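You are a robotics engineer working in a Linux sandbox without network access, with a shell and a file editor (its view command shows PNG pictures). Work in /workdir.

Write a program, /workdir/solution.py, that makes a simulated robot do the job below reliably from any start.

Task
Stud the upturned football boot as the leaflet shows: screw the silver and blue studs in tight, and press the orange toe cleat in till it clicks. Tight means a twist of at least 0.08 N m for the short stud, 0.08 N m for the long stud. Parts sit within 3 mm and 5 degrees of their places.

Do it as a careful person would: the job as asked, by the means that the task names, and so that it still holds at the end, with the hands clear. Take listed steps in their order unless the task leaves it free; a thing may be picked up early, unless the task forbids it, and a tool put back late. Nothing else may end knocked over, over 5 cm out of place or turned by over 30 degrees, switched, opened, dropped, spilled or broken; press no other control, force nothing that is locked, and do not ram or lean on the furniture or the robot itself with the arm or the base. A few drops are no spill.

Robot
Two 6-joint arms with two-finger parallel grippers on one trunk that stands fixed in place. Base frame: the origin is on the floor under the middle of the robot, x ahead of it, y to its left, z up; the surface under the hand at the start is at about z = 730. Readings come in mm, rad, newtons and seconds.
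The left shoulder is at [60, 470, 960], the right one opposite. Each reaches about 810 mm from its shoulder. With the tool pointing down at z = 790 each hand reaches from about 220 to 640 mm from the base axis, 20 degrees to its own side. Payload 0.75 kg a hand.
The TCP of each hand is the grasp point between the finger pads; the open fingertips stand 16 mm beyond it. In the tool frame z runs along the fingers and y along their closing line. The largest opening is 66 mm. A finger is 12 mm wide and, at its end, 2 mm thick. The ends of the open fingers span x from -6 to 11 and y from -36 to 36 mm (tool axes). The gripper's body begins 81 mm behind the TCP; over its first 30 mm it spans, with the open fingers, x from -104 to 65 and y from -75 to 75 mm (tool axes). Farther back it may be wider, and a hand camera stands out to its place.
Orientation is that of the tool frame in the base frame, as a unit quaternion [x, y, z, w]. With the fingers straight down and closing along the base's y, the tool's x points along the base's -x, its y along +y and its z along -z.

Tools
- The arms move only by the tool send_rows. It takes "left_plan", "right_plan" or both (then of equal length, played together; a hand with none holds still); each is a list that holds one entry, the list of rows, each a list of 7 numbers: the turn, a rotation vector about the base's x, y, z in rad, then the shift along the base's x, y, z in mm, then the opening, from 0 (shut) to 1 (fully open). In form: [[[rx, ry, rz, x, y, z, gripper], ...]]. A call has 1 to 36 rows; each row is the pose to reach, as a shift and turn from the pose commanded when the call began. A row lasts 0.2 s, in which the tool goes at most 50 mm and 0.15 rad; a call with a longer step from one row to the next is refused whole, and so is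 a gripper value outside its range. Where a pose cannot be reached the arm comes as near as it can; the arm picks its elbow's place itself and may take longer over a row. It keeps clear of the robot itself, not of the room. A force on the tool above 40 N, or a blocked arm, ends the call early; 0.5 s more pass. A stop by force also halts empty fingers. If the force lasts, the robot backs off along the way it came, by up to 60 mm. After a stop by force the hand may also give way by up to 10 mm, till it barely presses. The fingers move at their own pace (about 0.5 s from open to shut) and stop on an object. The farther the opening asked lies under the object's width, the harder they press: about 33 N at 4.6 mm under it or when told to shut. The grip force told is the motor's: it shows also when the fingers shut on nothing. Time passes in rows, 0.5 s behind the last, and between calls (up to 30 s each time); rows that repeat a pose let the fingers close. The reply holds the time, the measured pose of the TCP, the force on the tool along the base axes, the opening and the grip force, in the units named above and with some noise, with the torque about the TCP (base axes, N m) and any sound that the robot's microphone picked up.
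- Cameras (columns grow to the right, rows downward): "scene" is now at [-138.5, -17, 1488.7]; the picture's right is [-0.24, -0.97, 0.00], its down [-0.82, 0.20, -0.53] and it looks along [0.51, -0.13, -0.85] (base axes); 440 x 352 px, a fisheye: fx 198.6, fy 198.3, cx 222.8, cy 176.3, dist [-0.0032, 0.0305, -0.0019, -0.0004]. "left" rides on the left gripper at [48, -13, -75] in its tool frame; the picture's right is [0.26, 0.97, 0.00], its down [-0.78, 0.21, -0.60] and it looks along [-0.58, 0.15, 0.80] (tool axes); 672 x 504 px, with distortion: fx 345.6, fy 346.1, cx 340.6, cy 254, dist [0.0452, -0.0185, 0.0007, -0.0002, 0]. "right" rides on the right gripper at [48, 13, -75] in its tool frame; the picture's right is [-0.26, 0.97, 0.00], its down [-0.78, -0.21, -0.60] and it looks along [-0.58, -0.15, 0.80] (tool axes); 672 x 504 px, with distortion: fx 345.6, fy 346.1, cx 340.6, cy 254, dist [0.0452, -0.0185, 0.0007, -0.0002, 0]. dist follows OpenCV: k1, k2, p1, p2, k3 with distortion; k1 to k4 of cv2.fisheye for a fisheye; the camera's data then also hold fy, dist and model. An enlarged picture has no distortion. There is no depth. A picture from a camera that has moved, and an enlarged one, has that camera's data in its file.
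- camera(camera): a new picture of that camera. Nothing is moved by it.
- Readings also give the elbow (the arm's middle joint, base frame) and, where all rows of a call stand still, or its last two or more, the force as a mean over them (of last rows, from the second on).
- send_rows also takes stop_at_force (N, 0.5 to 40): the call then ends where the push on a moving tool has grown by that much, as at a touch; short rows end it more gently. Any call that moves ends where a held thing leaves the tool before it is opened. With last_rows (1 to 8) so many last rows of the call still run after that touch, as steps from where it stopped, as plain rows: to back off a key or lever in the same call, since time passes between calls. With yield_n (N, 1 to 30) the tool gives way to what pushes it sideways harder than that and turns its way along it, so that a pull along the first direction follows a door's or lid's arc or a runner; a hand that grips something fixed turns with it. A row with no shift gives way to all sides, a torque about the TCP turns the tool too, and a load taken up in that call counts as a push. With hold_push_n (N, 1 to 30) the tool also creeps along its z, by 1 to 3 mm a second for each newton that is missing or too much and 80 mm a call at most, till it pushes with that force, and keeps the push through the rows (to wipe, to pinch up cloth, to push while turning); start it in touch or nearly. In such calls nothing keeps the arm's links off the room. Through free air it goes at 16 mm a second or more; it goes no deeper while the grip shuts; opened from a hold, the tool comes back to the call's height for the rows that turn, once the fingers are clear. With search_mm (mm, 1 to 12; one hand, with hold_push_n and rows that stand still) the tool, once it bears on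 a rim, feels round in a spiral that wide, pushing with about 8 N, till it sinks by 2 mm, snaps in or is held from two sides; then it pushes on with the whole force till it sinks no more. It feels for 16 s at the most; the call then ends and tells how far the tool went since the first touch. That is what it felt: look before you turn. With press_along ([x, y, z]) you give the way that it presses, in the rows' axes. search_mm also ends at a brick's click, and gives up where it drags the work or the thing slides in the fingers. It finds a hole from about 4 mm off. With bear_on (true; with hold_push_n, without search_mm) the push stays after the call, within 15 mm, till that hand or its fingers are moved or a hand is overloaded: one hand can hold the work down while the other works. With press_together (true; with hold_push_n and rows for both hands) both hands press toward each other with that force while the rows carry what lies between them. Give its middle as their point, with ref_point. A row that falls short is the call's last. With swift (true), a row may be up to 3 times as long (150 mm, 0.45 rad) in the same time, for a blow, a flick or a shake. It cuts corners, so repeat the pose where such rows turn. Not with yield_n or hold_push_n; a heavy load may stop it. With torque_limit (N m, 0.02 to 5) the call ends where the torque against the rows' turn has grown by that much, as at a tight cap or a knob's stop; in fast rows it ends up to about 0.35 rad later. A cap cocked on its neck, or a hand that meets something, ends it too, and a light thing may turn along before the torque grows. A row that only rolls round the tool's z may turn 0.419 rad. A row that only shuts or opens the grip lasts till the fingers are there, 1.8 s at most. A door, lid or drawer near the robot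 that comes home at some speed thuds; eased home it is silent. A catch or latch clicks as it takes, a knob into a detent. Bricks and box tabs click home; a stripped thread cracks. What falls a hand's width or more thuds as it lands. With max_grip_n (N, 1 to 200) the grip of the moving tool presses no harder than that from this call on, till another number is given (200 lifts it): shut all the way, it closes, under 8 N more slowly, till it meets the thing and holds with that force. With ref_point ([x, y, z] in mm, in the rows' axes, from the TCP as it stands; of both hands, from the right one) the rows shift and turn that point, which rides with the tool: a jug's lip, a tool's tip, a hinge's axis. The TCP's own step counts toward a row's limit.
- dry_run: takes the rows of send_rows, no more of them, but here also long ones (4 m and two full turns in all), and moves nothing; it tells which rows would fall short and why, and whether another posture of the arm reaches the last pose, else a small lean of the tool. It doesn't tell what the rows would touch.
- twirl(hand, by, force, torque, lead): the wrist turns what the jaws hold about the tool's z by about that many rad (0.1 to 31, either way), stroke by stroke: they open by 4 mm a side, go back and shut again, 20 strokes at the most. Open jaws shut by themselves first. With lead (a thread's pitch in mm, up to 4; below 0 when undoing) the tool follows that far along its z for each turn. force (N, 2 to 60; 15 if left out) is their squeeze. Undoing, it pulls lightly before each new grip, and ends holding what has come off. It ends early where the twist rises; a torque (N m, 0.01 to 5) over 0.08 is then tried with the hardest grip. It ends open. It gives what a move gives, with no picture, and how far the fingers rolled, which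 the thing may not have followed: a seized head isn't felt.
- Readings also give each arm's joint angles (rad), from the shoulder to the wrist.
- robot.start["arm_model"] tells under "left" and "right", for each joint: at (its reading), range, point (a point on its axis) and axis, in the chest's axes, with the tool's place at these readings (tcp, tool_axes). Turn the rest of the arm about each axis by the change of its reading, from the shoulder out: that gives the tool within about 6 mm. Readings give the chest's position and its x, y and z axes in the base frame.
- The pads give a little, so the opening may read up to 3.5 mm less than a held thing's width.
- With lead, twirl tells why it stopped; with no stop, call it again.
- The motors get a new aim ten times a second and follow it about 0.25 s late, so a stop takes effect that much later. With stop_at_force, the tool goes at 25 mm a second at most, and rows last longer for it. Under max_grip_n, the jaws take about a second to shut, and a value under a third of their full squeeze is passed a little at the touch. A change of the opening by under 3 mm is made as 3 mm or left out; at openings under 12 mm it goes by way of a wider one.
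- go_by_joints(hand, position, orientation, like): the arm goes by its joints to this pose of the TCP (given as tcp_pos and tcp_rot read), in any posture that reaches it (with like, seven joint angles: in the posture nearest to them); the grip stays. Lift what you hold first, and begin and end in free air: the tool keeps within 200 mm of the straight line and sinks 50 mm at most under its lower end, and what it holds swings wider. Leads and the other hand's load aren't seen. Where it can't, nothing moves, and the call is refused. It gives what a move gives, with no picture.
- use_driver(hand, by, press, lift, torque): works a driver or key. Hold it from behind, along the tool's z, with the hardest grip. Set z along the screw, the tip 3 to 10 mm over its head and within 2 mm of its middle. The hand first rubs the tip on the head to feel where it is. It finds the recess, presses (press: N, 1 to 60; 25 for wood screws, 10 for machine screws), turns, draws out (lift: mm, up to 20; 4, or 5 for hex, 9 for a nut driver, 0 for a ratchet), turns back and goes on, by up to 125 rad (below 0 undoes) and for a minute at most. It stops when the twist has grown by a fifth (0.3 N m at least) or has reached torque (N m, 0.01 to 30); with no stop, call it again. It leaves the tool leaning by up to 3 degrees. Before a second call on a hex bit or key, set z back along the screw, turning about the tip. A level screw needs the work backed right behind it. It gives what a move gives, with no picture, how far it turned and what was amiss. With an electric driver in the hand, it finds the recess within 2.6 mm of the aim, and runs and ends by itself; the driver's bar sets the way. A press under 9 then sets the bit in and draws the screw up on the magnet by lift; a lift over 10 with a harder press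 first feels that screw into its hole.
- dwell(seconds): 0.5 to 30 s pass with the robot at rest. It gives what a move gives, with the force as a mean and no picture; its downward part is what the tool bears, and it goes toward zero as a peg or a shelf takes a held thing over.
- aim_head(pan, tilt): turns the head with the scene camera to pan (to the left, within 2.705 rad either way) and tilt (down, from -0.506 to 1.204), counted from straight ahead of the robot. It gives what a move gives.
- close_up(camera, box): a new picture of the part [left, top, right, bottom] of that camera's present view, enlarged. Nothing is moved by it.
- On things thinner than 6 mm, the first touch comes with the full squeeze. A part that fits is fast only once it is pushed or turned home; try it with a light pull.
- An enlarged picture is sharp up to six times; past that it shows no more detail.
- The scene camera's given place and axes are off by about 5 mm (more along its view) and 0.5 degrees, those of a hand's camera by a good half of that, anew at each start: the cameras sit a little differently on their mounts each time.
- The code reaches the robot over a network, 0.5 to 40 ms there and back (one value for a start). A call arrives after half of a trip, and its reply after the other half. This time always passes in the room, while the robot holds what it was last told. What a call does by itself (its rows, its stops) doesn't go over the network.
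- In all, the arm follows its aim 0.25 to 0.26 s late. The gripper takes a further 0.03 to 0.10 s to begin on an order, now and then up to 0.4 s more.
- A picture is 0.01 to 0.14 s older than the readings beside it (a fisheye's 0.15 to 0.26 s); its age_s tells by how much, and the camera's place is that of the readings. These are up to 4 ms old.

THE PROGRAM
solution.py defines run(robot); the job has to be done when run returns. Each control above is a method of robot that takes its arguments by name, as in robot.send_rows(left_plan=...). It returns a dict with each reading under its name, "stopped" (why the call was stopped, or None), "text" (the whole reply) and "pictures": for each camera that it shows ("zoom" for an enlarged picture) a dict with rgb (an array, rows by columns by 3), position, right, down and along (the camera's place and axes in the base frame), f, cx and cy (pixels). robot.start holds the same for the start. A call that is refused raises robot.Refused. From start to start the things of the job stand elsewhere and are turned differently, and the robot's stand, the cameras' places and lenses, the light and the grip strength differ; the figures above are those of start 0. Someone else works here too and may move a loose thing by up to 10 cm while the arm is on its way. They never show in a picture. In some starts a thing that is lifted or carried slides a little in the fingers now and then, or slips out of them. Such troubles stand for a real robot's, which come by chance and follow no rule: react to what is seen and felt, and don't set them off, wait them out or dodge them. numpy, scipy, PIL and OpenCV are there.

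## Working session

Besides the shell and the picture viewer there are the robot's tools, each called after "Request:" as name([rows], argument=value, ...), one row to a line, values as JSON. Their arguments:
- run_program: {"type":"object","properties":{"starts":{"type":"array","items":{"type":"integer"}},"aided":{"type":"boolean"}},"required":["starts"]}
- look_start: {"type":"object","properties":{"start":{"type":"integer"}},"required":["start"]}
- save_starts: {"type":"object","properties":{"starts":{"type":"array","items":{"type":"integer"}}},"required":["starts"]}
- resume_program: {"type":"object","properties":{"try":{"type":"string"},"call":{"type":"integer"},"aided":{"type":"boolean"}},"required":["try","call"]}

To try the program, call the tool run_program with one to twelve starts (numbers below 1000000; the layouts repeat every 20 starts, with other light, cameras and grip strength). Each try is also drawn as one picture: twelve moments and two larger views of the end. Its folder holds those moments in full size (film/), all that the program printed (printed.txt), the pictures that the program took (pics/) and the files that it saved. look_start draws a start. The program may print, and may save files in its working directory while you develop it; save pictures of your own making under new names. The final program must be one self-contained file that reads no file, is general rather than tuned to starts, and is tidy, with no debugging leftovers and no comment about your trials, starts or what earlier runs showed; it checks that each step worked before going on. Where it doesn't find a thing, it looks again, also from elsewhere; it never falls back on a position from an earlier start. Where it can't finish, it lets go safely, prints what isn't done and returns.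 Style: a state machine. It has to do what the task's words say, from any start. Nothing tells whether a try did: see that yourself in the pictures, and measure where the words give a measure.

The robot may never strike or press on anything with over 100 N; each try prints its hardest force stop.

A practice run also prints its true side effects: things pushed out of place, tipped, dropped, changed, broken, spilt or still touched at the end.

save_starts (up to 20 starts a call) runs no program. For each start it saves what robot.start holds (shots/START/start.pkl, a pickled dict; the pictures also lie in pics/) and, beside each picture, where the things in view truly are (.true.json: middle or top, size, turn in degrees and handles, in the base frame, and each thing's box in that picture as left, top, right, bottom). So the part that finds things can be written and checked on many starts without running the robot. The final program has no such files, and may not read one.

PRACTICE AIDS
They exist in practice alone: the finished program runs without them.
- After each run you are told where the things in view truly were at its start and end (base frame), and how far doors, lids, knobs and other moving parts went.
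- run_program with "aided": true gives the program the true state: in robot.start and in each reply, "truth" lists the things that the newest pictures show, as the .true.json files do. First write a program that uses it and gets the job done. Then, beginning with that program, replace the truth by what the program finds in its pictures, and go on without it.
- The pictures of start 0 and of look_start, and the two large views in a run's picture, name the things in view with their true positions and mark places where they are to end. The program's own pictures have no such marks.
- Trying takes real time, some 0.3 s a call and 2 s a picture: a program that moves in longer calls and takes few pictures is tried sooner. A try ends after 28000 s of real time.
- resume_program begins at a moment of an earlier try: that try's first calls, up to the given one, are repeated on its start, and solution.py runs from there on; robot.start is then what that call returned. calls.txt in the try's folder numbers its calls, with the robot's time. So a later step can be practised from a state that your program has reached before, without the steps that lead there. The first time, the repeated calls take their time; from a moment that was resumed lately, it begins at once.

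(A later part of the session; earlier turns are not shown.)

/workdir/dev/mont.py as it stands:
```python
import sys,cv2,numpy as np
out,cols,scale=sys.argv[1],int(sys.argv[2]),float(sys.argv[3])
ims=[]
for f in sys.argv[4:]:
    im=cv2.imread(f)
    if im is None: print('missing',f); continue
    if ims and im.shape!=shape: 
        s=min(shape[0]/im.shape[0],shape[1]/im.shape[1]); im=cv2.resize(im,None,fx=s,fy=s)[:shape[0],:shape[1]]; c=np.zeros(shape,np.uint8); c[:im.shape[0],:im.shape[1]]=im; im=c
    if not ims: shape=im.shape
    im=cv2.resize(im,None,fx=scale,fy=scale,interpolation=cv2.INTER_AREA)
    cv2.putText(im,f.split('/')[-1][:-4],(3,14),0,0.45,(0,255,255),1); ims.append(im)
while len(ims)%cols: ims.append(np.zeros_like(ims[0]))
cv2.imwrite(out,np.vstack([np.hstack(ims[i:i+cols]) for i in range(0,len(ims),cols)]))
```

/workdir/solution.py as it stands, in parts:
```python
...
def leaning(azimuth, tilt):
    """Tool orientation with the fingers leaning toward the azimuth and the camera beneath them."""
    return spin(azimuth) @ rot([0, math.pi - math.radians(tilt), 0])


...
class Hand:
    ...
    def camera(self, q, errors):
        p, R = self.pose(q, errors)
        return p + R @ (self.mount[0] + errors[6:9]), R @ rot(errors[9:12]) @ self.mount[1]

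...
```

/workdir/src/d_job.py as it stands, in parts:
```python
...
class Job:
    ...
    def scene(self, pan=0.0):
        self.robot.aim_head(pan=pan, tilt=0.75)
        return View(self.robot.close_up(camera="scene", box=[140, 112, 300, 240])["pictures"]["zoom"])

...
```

Request:
run_program(starts=[702004,713425,724846,735267,746688,757109,768530,779951,780372,791793,802214,813635], aided=false)

```text
start 702004: the program ran to its end; ended at 1585 s after 885 calls; force stops 0; side effects: none; picture: runs/028_start702004/film.png
truly, at the start (base frame, mm): short stud middle [485.0, 255.0, 754.0], turned -90.0 degrees; short stud middle [533.0, 255.0, 754.0], turned -90.0 degrees; short stud middle [581.0, 255.0, 754.0], turned -90.0 degrees; short stud middle [629.0, 255.0, 754.0], turned -90.0 degrees; long stud middle [509.0, -215.0, 757.0], turned -90.0 degrees; long stud middle [557.0, -215.0, 757.0], turned -90.0 degrees; toe cleat middle [605.0, -215.0, 753.0], turned -90.0 degrees
truly, at the end (base frame, mm): short stud middle [586.0, -52.0, 862.0], turned -97.0 degrees; short stud middle [530.0, 0.0, 862.0], turned -127.0 degrees; toe cleat middle [553.0, -93.0, 861.0], turned -127.0 degrees; flaking footbed middle [597.0, -530.0, 732.0], turned 0.0 degrees; laces middle [382.0, 675.0, 739.0], turned -2.0 degrees; brush middle [257.0, 675.0, 741.0], turned 2.0 degrees
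silver stud: tight at 0.42 N m
silver stud: tight at 0.51 N m
silver stud: tight at 0.39 N m
silver stud: tight at 0.36 N m
blue stud: tight at 0.46 N m
blue stud: tight at 0.34 N m
toe cleat: clicked home
The boot is studded.

start 713425: the program ran to its end; ended at 1615 s after 969 calls; force stops 0; side effects: none; picture: runs/028_start713425/film.png
truly, at the start (base frame, mm): short stud middle [485.0, 255.0, 754.0], turned -90.0 degrees; short stud middle [533.0, 255.0, 754.0], turned -90.0 degrees; short stud middle [581.0, 255.0, 754.0], turned -90.0 degrees; short stud middle [629.0, 255.0, 754.0], turned -90.0 degrees; long stud middle [509.0, -215.0, 757.0], turned -90.0 degrees; long stud middle [557.0, -215.0, 757.0], turned -90.0 degrees; toe cleat middle [605.0, -215.0, 753.0], turned -90.0 degrees
truly, at the end (base frame, mm): short stud middle [586.0, -52.0, 862.0], turned -96.0 degrees; short stud middle [530.0, 0.0, 862.0], turned -126.0 degrees; toe cleat middle [553.0, -93.0, 861.0], turned -96.0 degrees; flaking footbed middle [597.0, -530.0, 732.0], turned 0.0 degrees; laces middle [382.0, 675.0, 739.0], turned -2.0 degrees; brush middle [257.0, 675.0, 741.0], turned 2.0 degrees
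silver stud: tight at 0.36 N m
silver stud: tight at 0.31 N m
silver stud: tight at 0.29 N m
silver stud: tight at 0.25 N m
blue stud: tight at 0.24 N m
blue stud: tight at 0.37 N m
toe cleat: clicked home
The boot is studded.

start 724846: the program ran to its end; ended at 1609 s after 920 calls; force stops 0; side effects: none; picture: runs/028_start724846/film.png
truly, at the start (base frame, mm): short stud middle [485.0, 255.0, 754.0], turned -90.0 degrees; short stud middle [533.0, 255.0, 754.0], turned -90.0 degrees; short stud middle [581.0, 255.0, 754.0], turned -90.0 degrees; short stud middle [629.0, 255.0, 754.0], turned -90.0 degrees; long stud middle [509.0, -215.0, 757.0], turned -90.0 degrees; long stud middle [557.0, -215.0, 757.0], turned -90.0 degrees; toe cleat middle [605.0, -215.0, 753.0], turned -90.0 degrees
truly, at the end (base frame, mm): short stud middle [586.0, -52.0, 862.0], turned -97.0 degrees; short stud middle [530.0, 0.0, 862.0], turned -142.0 degrees; toe cleat middle [553.0, -93.0, 861.0], turned -129.0 degrees; flaking footbed middle [597.0, -530.0, 732.0], turned 0.0 degrees; laces middle [382.0, 675.0, 739.0], turned -2.0 degrees; brush middle [257.0, 675.0, 741.0], turned 2.0 degrees
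silver stud: tight at 0.38 N m
silver stud: tight at 0.42 N m
silver stud: tight at 0.46 N m
silver stud: tight at 0.35 N m
blue stud: tight at 0.32 N m
blue stud: tight at 0.35 N m
toe cleat: clicked home
The boot is studded.

start 735267: the program ran to its end; ended at 1569 s after 887 calls; force stops 0; side effects: none; picture: runs/028_start735267/film.png
truly, at the start (base frame, mm): short stud middle [485.0, 255.0, 754.0], turned -90.0 degrees; short stud middle [533.0, 255.0, 754.0], turned -90.0 degrees; short stud middle [581.0, 255.0, 754.0], turned -90.0 degrees; short stud middle [629.0, 255.0, 754.0], turned -90.0 degrees; long stud middle [509.0, -215.0, 757.0], turned -90.0 degrees; long stud middle [557.0, -215.0, 757.0], turned -90.0 degrees; toe cleat middle [605.0, -215.0, 753.0], turned -90.0 degrees
truly, at the end (base frame, mm): short stud middle [586.0, -52.0, 862.0], turned -96.0 degrees; short stud middle [530.0, 0.0, 862.0], turned -126.0 degrees; toe cleat middle [553.0, -93.0, 861.0], turned -129.0 degrees; flaking footbed middle [597.0, -530.0, 732.0], turned 0.0 degrees; laces middle [382.0, 675.0, 739.0], turned -2.0 degrees; brush middle [257.0, 675.0, 741.0], turned 2.0 degrees
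silver stud: tight at 0.38 N m
silver stud: tight at 0.38 N m
silver stud: tight at 0.39 N m
silver stud: tight at 0.33 N m
blue stud: tight at 0.32 N m
blue stud: tight at 0.45 N m
toe cleat: clicked home
The boot is studded.

start 746688: the program ran to its end; ended at 1572 s after 896 calls; force stops 0; side effects: none; picture: runs/028_start746688/film.png
truly, at the start (base frame, mm): short stud middle [485.0, 255.0, 754.0], turned -90.0 degrees; short stud middle [533.0, 255.0, 754.0], turned -90.0 degrees; short stud middle [581.0, 255.0, 754.0], turned -90.0 degrees; short stud middle [629.0, 255.0, 754.0], turned -90.0 degrees; new footbed middle [572.0, -760.0, 748.0], turned 0.0 degrees
truly, at the end (base frame, mm): short stud middle [530.0, 0.0, 862.0], turned -125.0 degrees; short stud middle [586.0, -52.0, 862.0], turned -96.0 degrees; toe cleat middle [553.0, -93.0, 861.0], turned -128.0 degrees; laces middle [382.0, 675.0, 739.0], turned -2.0 degrees; flaking footbed middle [597.0, -530.0, 732.0], turned 0.0 degrees; brush middle [257.0, 675.0, 741.0], turned 2.0 degrees
silver stud: tight at 0.38 N m
silver stud: tight at 0.43 N m
silver stud: tight at 0.48 N m
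silver stud: tight at 0.42 N m
blue stud: tight at 0.49 N m
blue stud: tight at 0.45 N m
toe cleat: clicked home
The boot is studded.

start 757109: the program ran to its end; ended at 1563 s after 884 calls; force stops 0; side effects: none; picture: runs/028_start757109/film.png
truly, at the start (base frame, mm): long stud middle [509.0, -215.0, 757.0], turned -90.0 degrees; long stud middle [557.0, -215.0, 757.0], turned -90.0 degrees; toe cleat middle [605.0, -215.0, 753.0], turned -90.0 degrees; brown tin middle [322.0, 770.0, 740.0], turned -105.0 degrees; brush middle [257.0, 675.0, 741.0], turned 2.0 degrees; black tin middle [232.0, 770.0, 740.0], turned -87.0 degrees; laces middle [382.0, 675.0, 739.0], turned -2.0 degrees; wipes middle [422.0, 770.0, 740.0], turned 3.0 degrees; eraser middle [492.0, 685.0, 739.0], turned -86.0 degrees
truly, at the end (base frame, mm): short stud middle [586.0, -52.0, 862.0], turned -125.0 degrees; short stud middle [530.0, 0.0, 862.0], turned -95.0 degrees; toe cleat middle [553.0, -93.0, 861.0], turned -94.0 degrees; flaking footbed middle [597.0, -530.0, 732.0], turned 0.0 degrees; laces middle [382.0, 675.0, 739.0], turned -2.0 degrees; brush middle [257.0, 675.0, 741.0], turned 2.0 degrees
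silver stud: tight at 0.39 N m
silver stud: tight at 0.38 N m
silver stud: tight at 0.32 N m
silver stud: tight at 0.43 N m
blue stud: tight at 0.48 N m
blue stud: tight at 0.33 N m
toe cleat: clicked home
The boot is studded.

start 768530: the program ran to its end; ended at 1588 s after 897 calls; force stops 0; side effects: none; picture: runs/028_start768530/film.png
truly, at the start (base frame, mm): short stud middle [485.0, 255.0, 754.0], turned -90.0 degrees; short stud middle [533.0, 255.0, 754.0], turned -90.0 degrees; short stud middle [581.0, 255.0, 754.0], turned -90.0 degrees; short stud middle [629.0, 255.0, 754.0], turned -90.0 degrees; long stud middle [509.0, -215.0, 757.0], turned -90.0 degrees; long stud middle [557.0, -215.0, 757.0], turned -90.0 degrees; toe cleat middle [605.0, -215.0, 753.0], turned -90.0 degrees
truly, at the end (base frame, mm): short stud middle [586.0, -52.0, 862.0], turned -112.0 degrees; short stud middle [530.0, 0.0, 862.0], turned -96.0 degrees; toe cleat middle [553.0, -93.0, 861.0], turned -51.0 degrees; flaking footbed middle [597.0, -530.0, 732.0], turned 0.0 degrees; laces middle [382.0, 675.0, 739.0], turned -2.0 degrees; brush middle [257.0, 675.0, 741.0], turned 2.0 degrees
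silver stud: tight at 0.27 N m
silver stud: tight at 0.34 N m
silver stud: tight at 0.28 N m
silver stud: tight at 0.43 N m
blue stud: tight at 0.35 N m
blue stud: tight at 0.35 N m
toe cleat: clicked home
The boot is studded.

start 779951: the program ran to its end; ended at 1555 s after 891 calls; force stops 0; side effects: none; picture: runs/028_start779951/film.png
truly, at the start (base frame, mm): short stud middle [485.0, 255.0, 754.0], turned -90.0 degrees; short stud middle [533.0, 255.0, 754.0], turned -90.0 degrees; short stud middle [581.0, 255.0, 754.0], turned -90.0 degrees; short stud middle [629.0, 255.0, 754.0], turned -90.0 degrees; long stud middle [509.0, -215.0, 757.0], turned -90.0 degrees; long stud middle [557.0, -215.0, 757.0], turned -90.0 degrees; toe cleat middle [605.0, -215.0, 753.0], turned -90.0 degrees
truly, at the end (base frame, mm): short stud middle [586.0, -52.0, 862.0], turned -98.0 degrees; short stud middle [530.0, 0.0, 862.0], turned -127.0 degrees; toe cleat middle [553.0, -93.0, 861.0], turned -128.0 degrees; flaking footbed middle [597.0, -530.0, 732.0], turned 0.0 degrees; laces middle [382.0, 675.0, 739.0], turned -2.0 degrees; brush middle [257.0, 675.0, 741.0], turned 2.0 degrees
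silver stud: tight at 0.28 N m
silver stud: tight at 0.35 N m
silver stud: tight at 0.32 N m
silver stud: tight at 0.32 N m
blue stud: tight at 0.28 N m
blue stud: tight at 0.32 N m
toe cleat: clicked home
The boot is studded.

start 780372: the program ran to its end; ended at 1601 s after 935 calls; force stops 0; side effects: none; picture: runs/028_start780372/film.png
truly, at the start (base frame, mm): short stud middle [485.0, 255.0, 754.0], turned -90.0 degrees; short stud middle [533.0, 255.0, 754.0], turned -90.0 degrees; short stud middle [581.0, 255.0, 754.0], turned -90.0 degrees; short stud middle [629.0, 255.0, 754.0], turned -90.0 degrees; long stud middle [509.0, -215.0, 757.0], turned -90.0 degrees; long stud middle [557.0, -215.0, 757.0], turned -90.0 degrees; toe cleat middle [605.0, -215.0, 753.0], turned -90.0 degrees
truly, at the end (base frame, mm): short stud middle [586.0, -52.0, 862.0], turned -110.0 degrees; short stud middle [530.0, 0.0, 862.0], turned -117.0 degrees; toe cleat middle [553.0, -93.0, 861.0], turned -51.0 degrees; flaking footbed middle [597.0, -530.0, 732.0], turned 0.0 degrees; brush middle [257.0, 675.0, 741.0], turned 2.0 degrees; laces middle [382.0, 675.0, 739.0], turned -2.0 degrees
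silver stud: tight at 0.40 N m
silver stud: tight at 0.36 N m
screw: stopped in row 11 (right hand): the held thing left the tool; the commanded pose is now the measured one
screw: the fingers shut to 0.0 mm, not on the silver stud
silver stud: tight at 0.48 N m
silver stud: tight at 0.48 N m
blue stud: tight at 0.41 N m
blue stud: tight at 0.39 N m
toe cleat: clicked home
The boot is studded.

start 791793: the program ran to its end; ended at 1548 s after 897 calls; force stops 0; side effects: none; picture: runs/028_start791793/film.png
truly, at the start (base frame, mm): short stud middle [485.0, 255.0, 754.0], turned -90.0 degrees; short stud middle [533.0, 255.0, 754.0], turned -90.0 degrees; short stud middle [581.0, 255.0, 754.0], turned -90.0 degrees; short stud middle [629.0, 255.0, 754.0], turned -90.0 degrees; long stud middle [509.0, -215.0, 757.0], turned -90.0 degrees; long stud middle [557.0, -215.0, 757.0], turned -90.0 degrees; toe cleat middle [605.0, -215.0, 753.0], turned -90.0 degrees
truly, at the end (base frame, mm): short stud middle [586.0, -52.0, 862.0], turned -125.0 degrees; short stud middle [530.0, 0.0, 862.0], turned -126.0 degrees; toe cleat middle [553.0, -93.0, 861.0], turned -96.0 degrees; flaking footbed middle [597.0, -530.0, 732.0], turned 0.0 degrees; laces middle [382.0, 675.0, 739.0], turned -2.0 degrees; brush middle [257.0, 675.0, 741.0], turned 2.0 degrees
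silver stud: tight at 0.35 N m
silver stud: tight at 0.34 N m
silver stud: tight at 0.47 N m
silver stud: tight at 0.36 N m
blue stud: tight at 0.39 N m
blue stud: tight at 0.43 N m
toe cleat: clicked home
The boot is studded.

start 802214: the program ran to its end; ended at 1530 s after 835 calls; force stops 0; side effects: none; picture: runs/028_start802214/film.png
truly, at the start (base frame, mm): short stud middle [485.0, 255.0, 754.0], turned -90.0 degrees; short stud middle [533.0, 255.0, 754.0], turned -90.0 degrees; short stud middle [581.0, 255.0, 754.0], turned -90.0 degrees; short stud middle [629.0, 255.0, 754.0], turned -90.0 degrees; long stud middle [509.0, -215.0, 757.0], turned -90.0 degrees; long stud middle [557.0, -215.0, 757.0], turned -90.0 degrees; toe cleat middle [605.0, -215.0, 753.0], turned -90.0 degrees
truly, at the end (base frame, mm): short stud middle [586.0, -52.0, 862.0], turned -111.0 degrees; short stud middle [530.0, 0.0, 862.0], turned -96.0 degrees; toe cleat middle [553.0, -93.0, 861.0], turned -53.0 degrees; flaking footbed middle [597.0, -530.0, 732.0], turned 0.0 degrees; laces middle [382.0, 675.0, 739.0], turned -2.0 degrees; brush middle [257.0, 675.0, 741.0], turned 2.0 degrees
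silver stud: tight at 0.46 N m
silver stud: tight at 0.38 N m
silver stud: tight at 0.33 N m
silver stud: tight at 0.32 N m
blue stud: tight at 0.32 N m
blue stud: tight at 0.44 N m
toe cleat: clicked home
The boot is studded.

start 813635: the program ran to its end; ended at 1569 s after 873 calls; force stops 0; side effects: none; picture: runs/028_start813635/film.png
truly, at the start (base frame, mm): short stud middle [485.0, 255.0, 754.0], turned -90.0 degrees; short stud middle [533.0, 255.0, 754.0], turned -90.0 degrees; short stud middle [581.0, 255.0, 754.0], turned -90.0 degrees; short stud middle [629.0, 255.0, 754.0], turned -90.0 degrees; long stud middle [509.0, -215.0, 757.0], turned -90.0 degrees; long stud middle [557.0, -215.0, 757.0], turned -90.0 degrees; toe cleat middle [605.0, -215.0, 753.0], turned -90.0 degrees
truly, at the end (base frame, mm): short stud middle [586.0, -52.0, 862.0], turned -156.0 degrees; short stud middle [530.0, 0.0, 862.0], turned -126.0 degrees; toe cleat middle [553.0, -93.0, 861.0], turned -128.0 degrees; flaking footbed middle [597.0, -530.0, 732.0], turned 0.0 degrees; laces middle [382.0, 675.0, 739.0], turned -2.0 degrees; brush middle [257.0, 675.0, 741.0], turned 2.0 degrees
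silver stud: tight at 0.46 N m
silver stud: tight at 0.45 N m
silver stud: tight at 0.54 N m
silver stud: tight at 0.41 N m
blue stud: tight at 0.50 N m
blue stud: tight at 0.49 N m
toe cleat: clicked home
The boot is studded.
```

```bash
cd /workdir; cat > dev/audit.py <<'E'
import os,sys,glob,cv2,numpy as np
rows=[]
for r in sorted(glob.glob(sys.argv[1])):
    calls=[l.split() for l in open(r+'/calls.txt')]
    pc=[int(c[0]) for c in calls if c[3] in('close_up','camera')]
    fs=sorted((f for f in os.listdir(r+'/pics') if f.endswith('png')),key=lambda f:int(f.split('_')[0]))
    pic=dict(zip(pc[::-1],fs[::-1]))
    ends=[int(c[0]) for c in calls if c[3]=='aim_head'][-6:]+[10**6]
    row=[]
    for e in ends:
        im=cv2.imread(r+'/pics/'+pic[max(k for k in pc if k<e)]); h,w=im.shape[:2]
        row.append(cv2.resize(im[30:h-30,w//2-200:w//2+200],(190,211),interpolation=cv2.INTER_AREA))
    row=np.hstack(row); cv2.putText(row,r[-6:],(2,14),0,0.5,(0,255,255),1); rows.append(row)
cv2.imwrite('/tmp/a1.png',np.vstack(rows[:6])); cv2.imwrite('/tmp/a2.png',np.vstack(rows[6:]))
E
python dev/audit.py 'runs/028_*'; tail -1 runs/028_start780372/calls.txt
```

```text
935 1601.0 s go_by_joints
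```

View /tmp/a1.png

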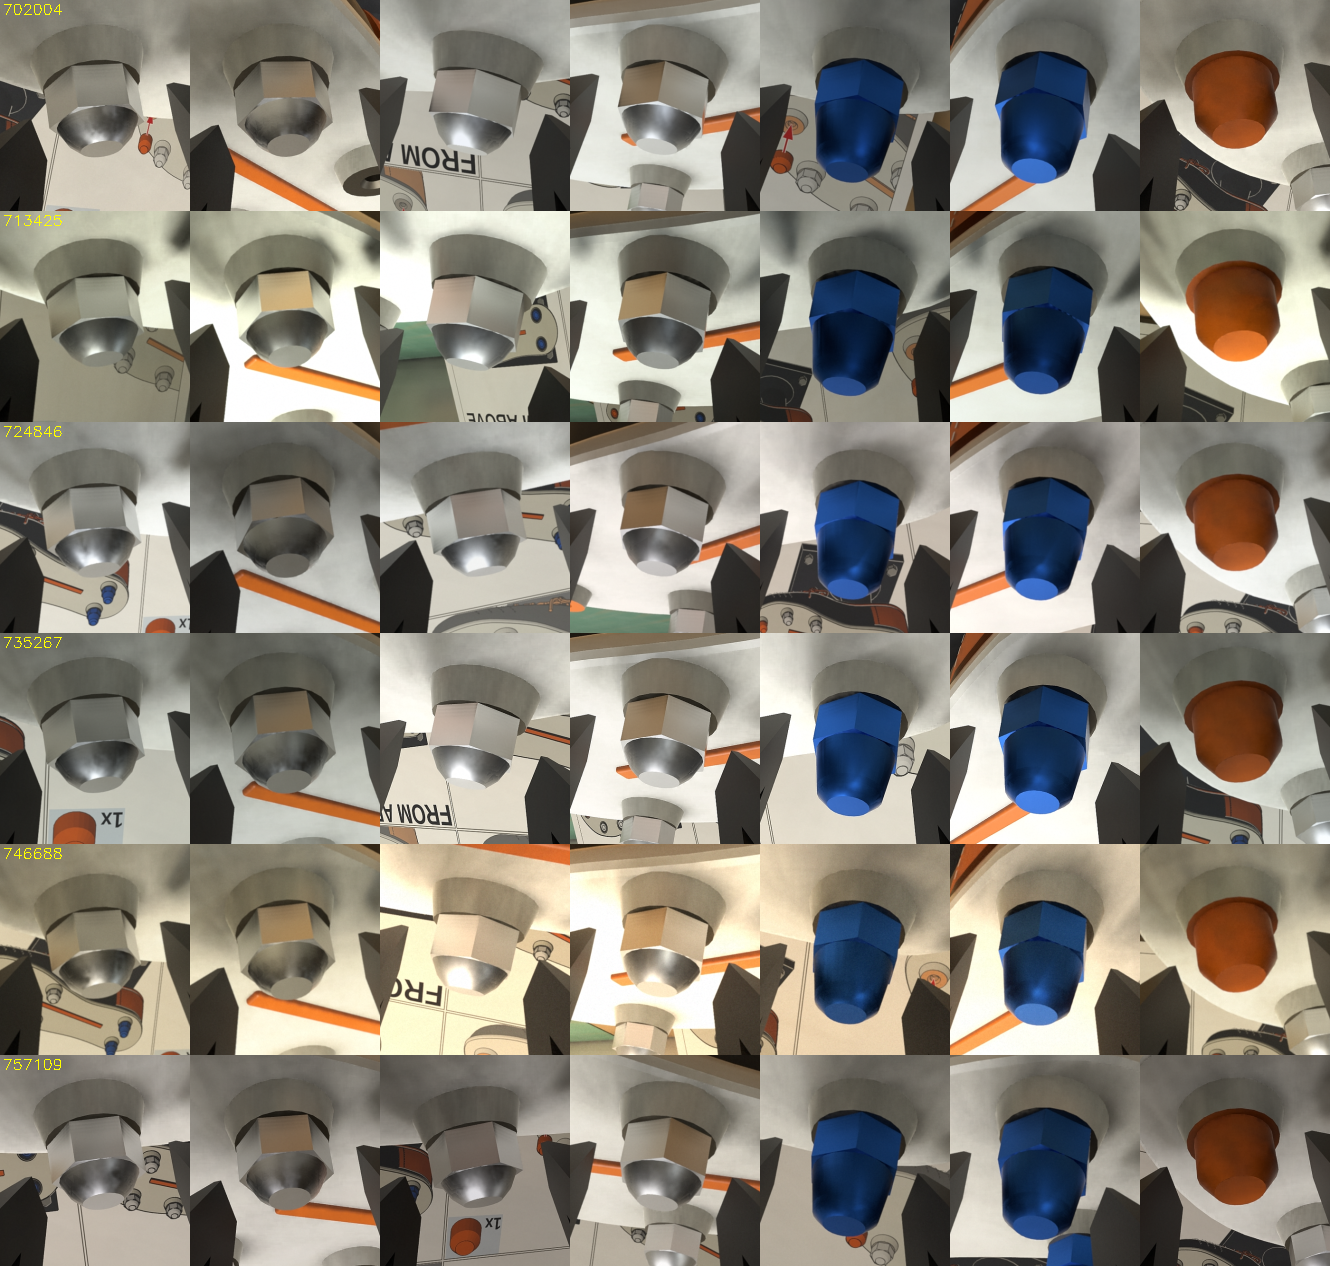

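View /tmp/a2.png

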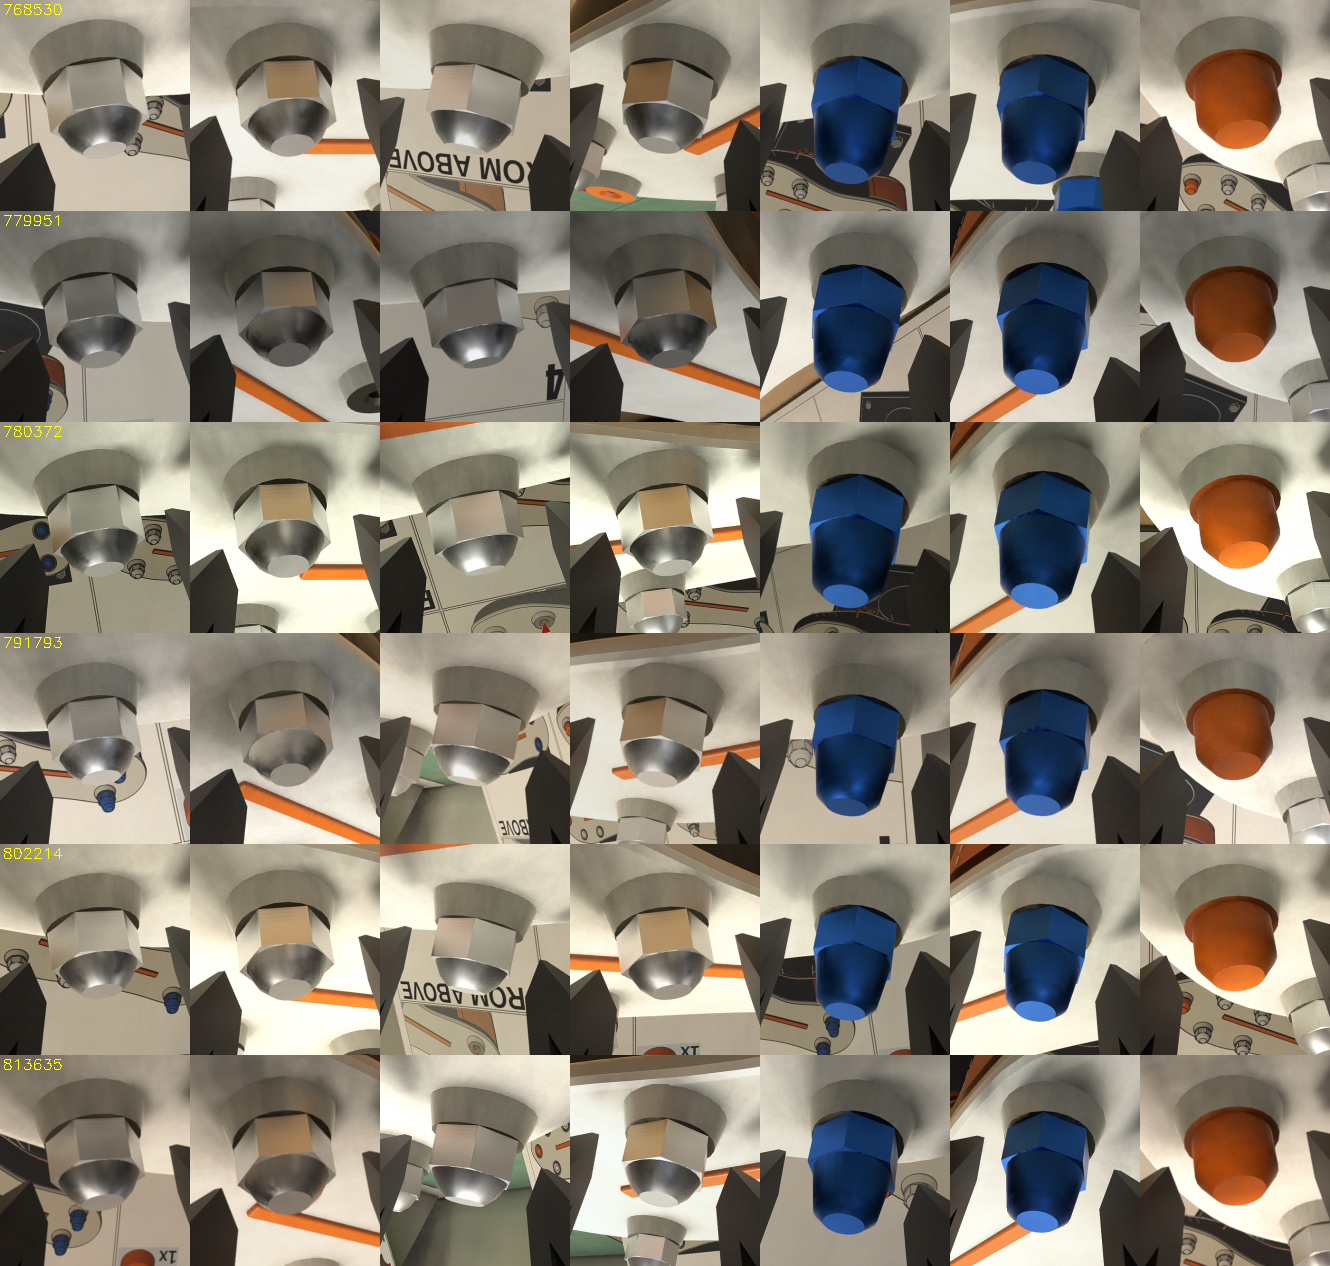

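```bash
cd /workdir; cat >> solution.py <<'E'


def run(robot):
    robot.start = dict(robot.start)
    out = {}
    for hand, side in (("left", 1), ("right", -1)):
        R = Rotation.from_matrix(leaning(-35 * side, 25)).as_quat().tolist()
        robot.go_by_joints(hand=hand, position=[500.0, 60.0 * side, 990.0], orientation=R)
        robot.dwell(seconds=1)
        r = robot.camera(camera=hand)
        cv2.imwrite(hand + "_end.png", r["pictures"][hand]["rgb"][:, :, ::-1])
        for t in r.get("truth", []):
            if "stud" in t["name"] or "cleat" in t["name"]:
                print(hand, t["name"], t["centre"], t["tilt"])
        robot.go_by_joints(hand=hand, position=[330.0, 340.0 * side, 1000.0], orientation=[0, 1, 0, 0])
E
sed -i '/robot.start = dict(robot.start)/d' solution.py; python -m py_compile solution.py
```

```text
(no output)
```

Request:
resume_program(try="028_start780372", call=935, aided=true)

```text
start 780372: the program ran to its end; ended at 1611 s after 8 calls; force stops 0; side effects: none; picture: runs/029_start780372/film.png
truly, at the start (base frame, mm): short stud middle [485.0, 255.0, 754.0], turned -90.0 degrees; short stud middle [533.0, 255.0, 754.0], turned -90.0 degrees; short stud middle [581.0, 255.0, 754.0], turned -90.0 degrees; short stud middle [629.0, 255.0, 754.0], turned -90.0 degrees; long stud middle [509.0, -215.0, 757.0], turned -90.0 degrees; long stud middle [557.0, -215.0, 757.0], turned -90.0 degrees; toe cleat middle [605.0, -215.0, 753.0], turned -90.0 degrees
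truly, at the end (base frame, mm): short stud middle [526.0, -52.0, 862.0], turned -114.0 degrees; short stud middle [586.0, 0.0, 862.0], turned -122.0 degrees; short stud middle [530.0, 0.0, 862.0], turned -117.0 degrees; long stud middle [578.0, 119.0, 865.0], turned -115.0 degrees; long stud middle [536.0, 119.0, 865.0], turned -135.0 degrees; toe cleat middle [553.0, -93.0, 861.0], turned -51.0 degrees; flaking footbed middle [597.0, -530.0, 732.0], turned 0.0 degrees; laces middle [382.0, 675.0, 739.0], turned -2.0 degrees; brush middle [257.0, 675.0, 741.0], turned 2.0 degrees
left short stud [526.0, -52.0, 862.0] 0
left short stud [586.0, 0.0, 862.0] 0
left short stud [530.0, 0.0, 862.0] 0
left long stud [578.0, 119.0, 865.0] 0
left long stud [536.0, 119.0, 865.0] 0
left toe cleat [553.0, -93.0, 861.0] 0
right short stud [586.0, -52.0, 862.0] 0
right short stud [526.0, -52.0, 862.0] 0
right short stud [586.0, 0.0, 862.0] 0
right short stud [530.0, 0.0, 862.0] 0
right long stud [578.0, 119.0, 865.0] 0
right long stud [536.0, 119.0, 865.0] 0
right toe cleat [553.0, -93.0, 861.0] 0
```

```bash
cd /workdir; cp dev/final_candidate.py solution.py; md5sum solution.py runs/028_start813635/solution.py; d=$(ls -d runs/029* | tail -1); python dev/mont.py /tmp/m.png 2 1 $d/left_end.png $d/right_end.png
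```

```text
a0f2269f93d1327b1c6af7bc9702488e  solution.py
a0f2269f93d1327b1c6af7bc9702488e  runs/028_start813635/solution.py
```

View /tmp/m.png

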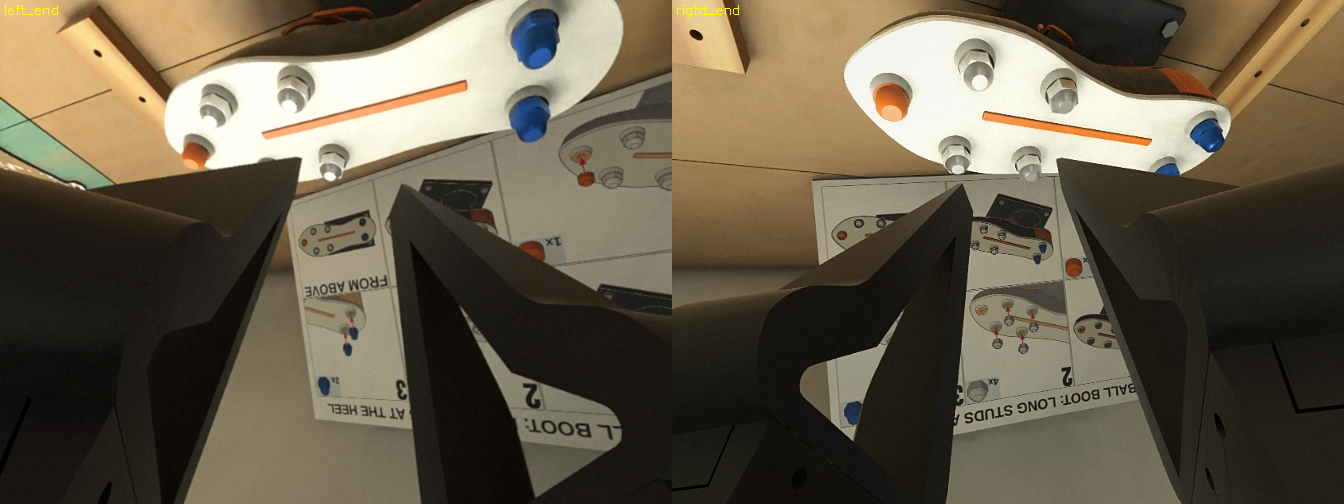

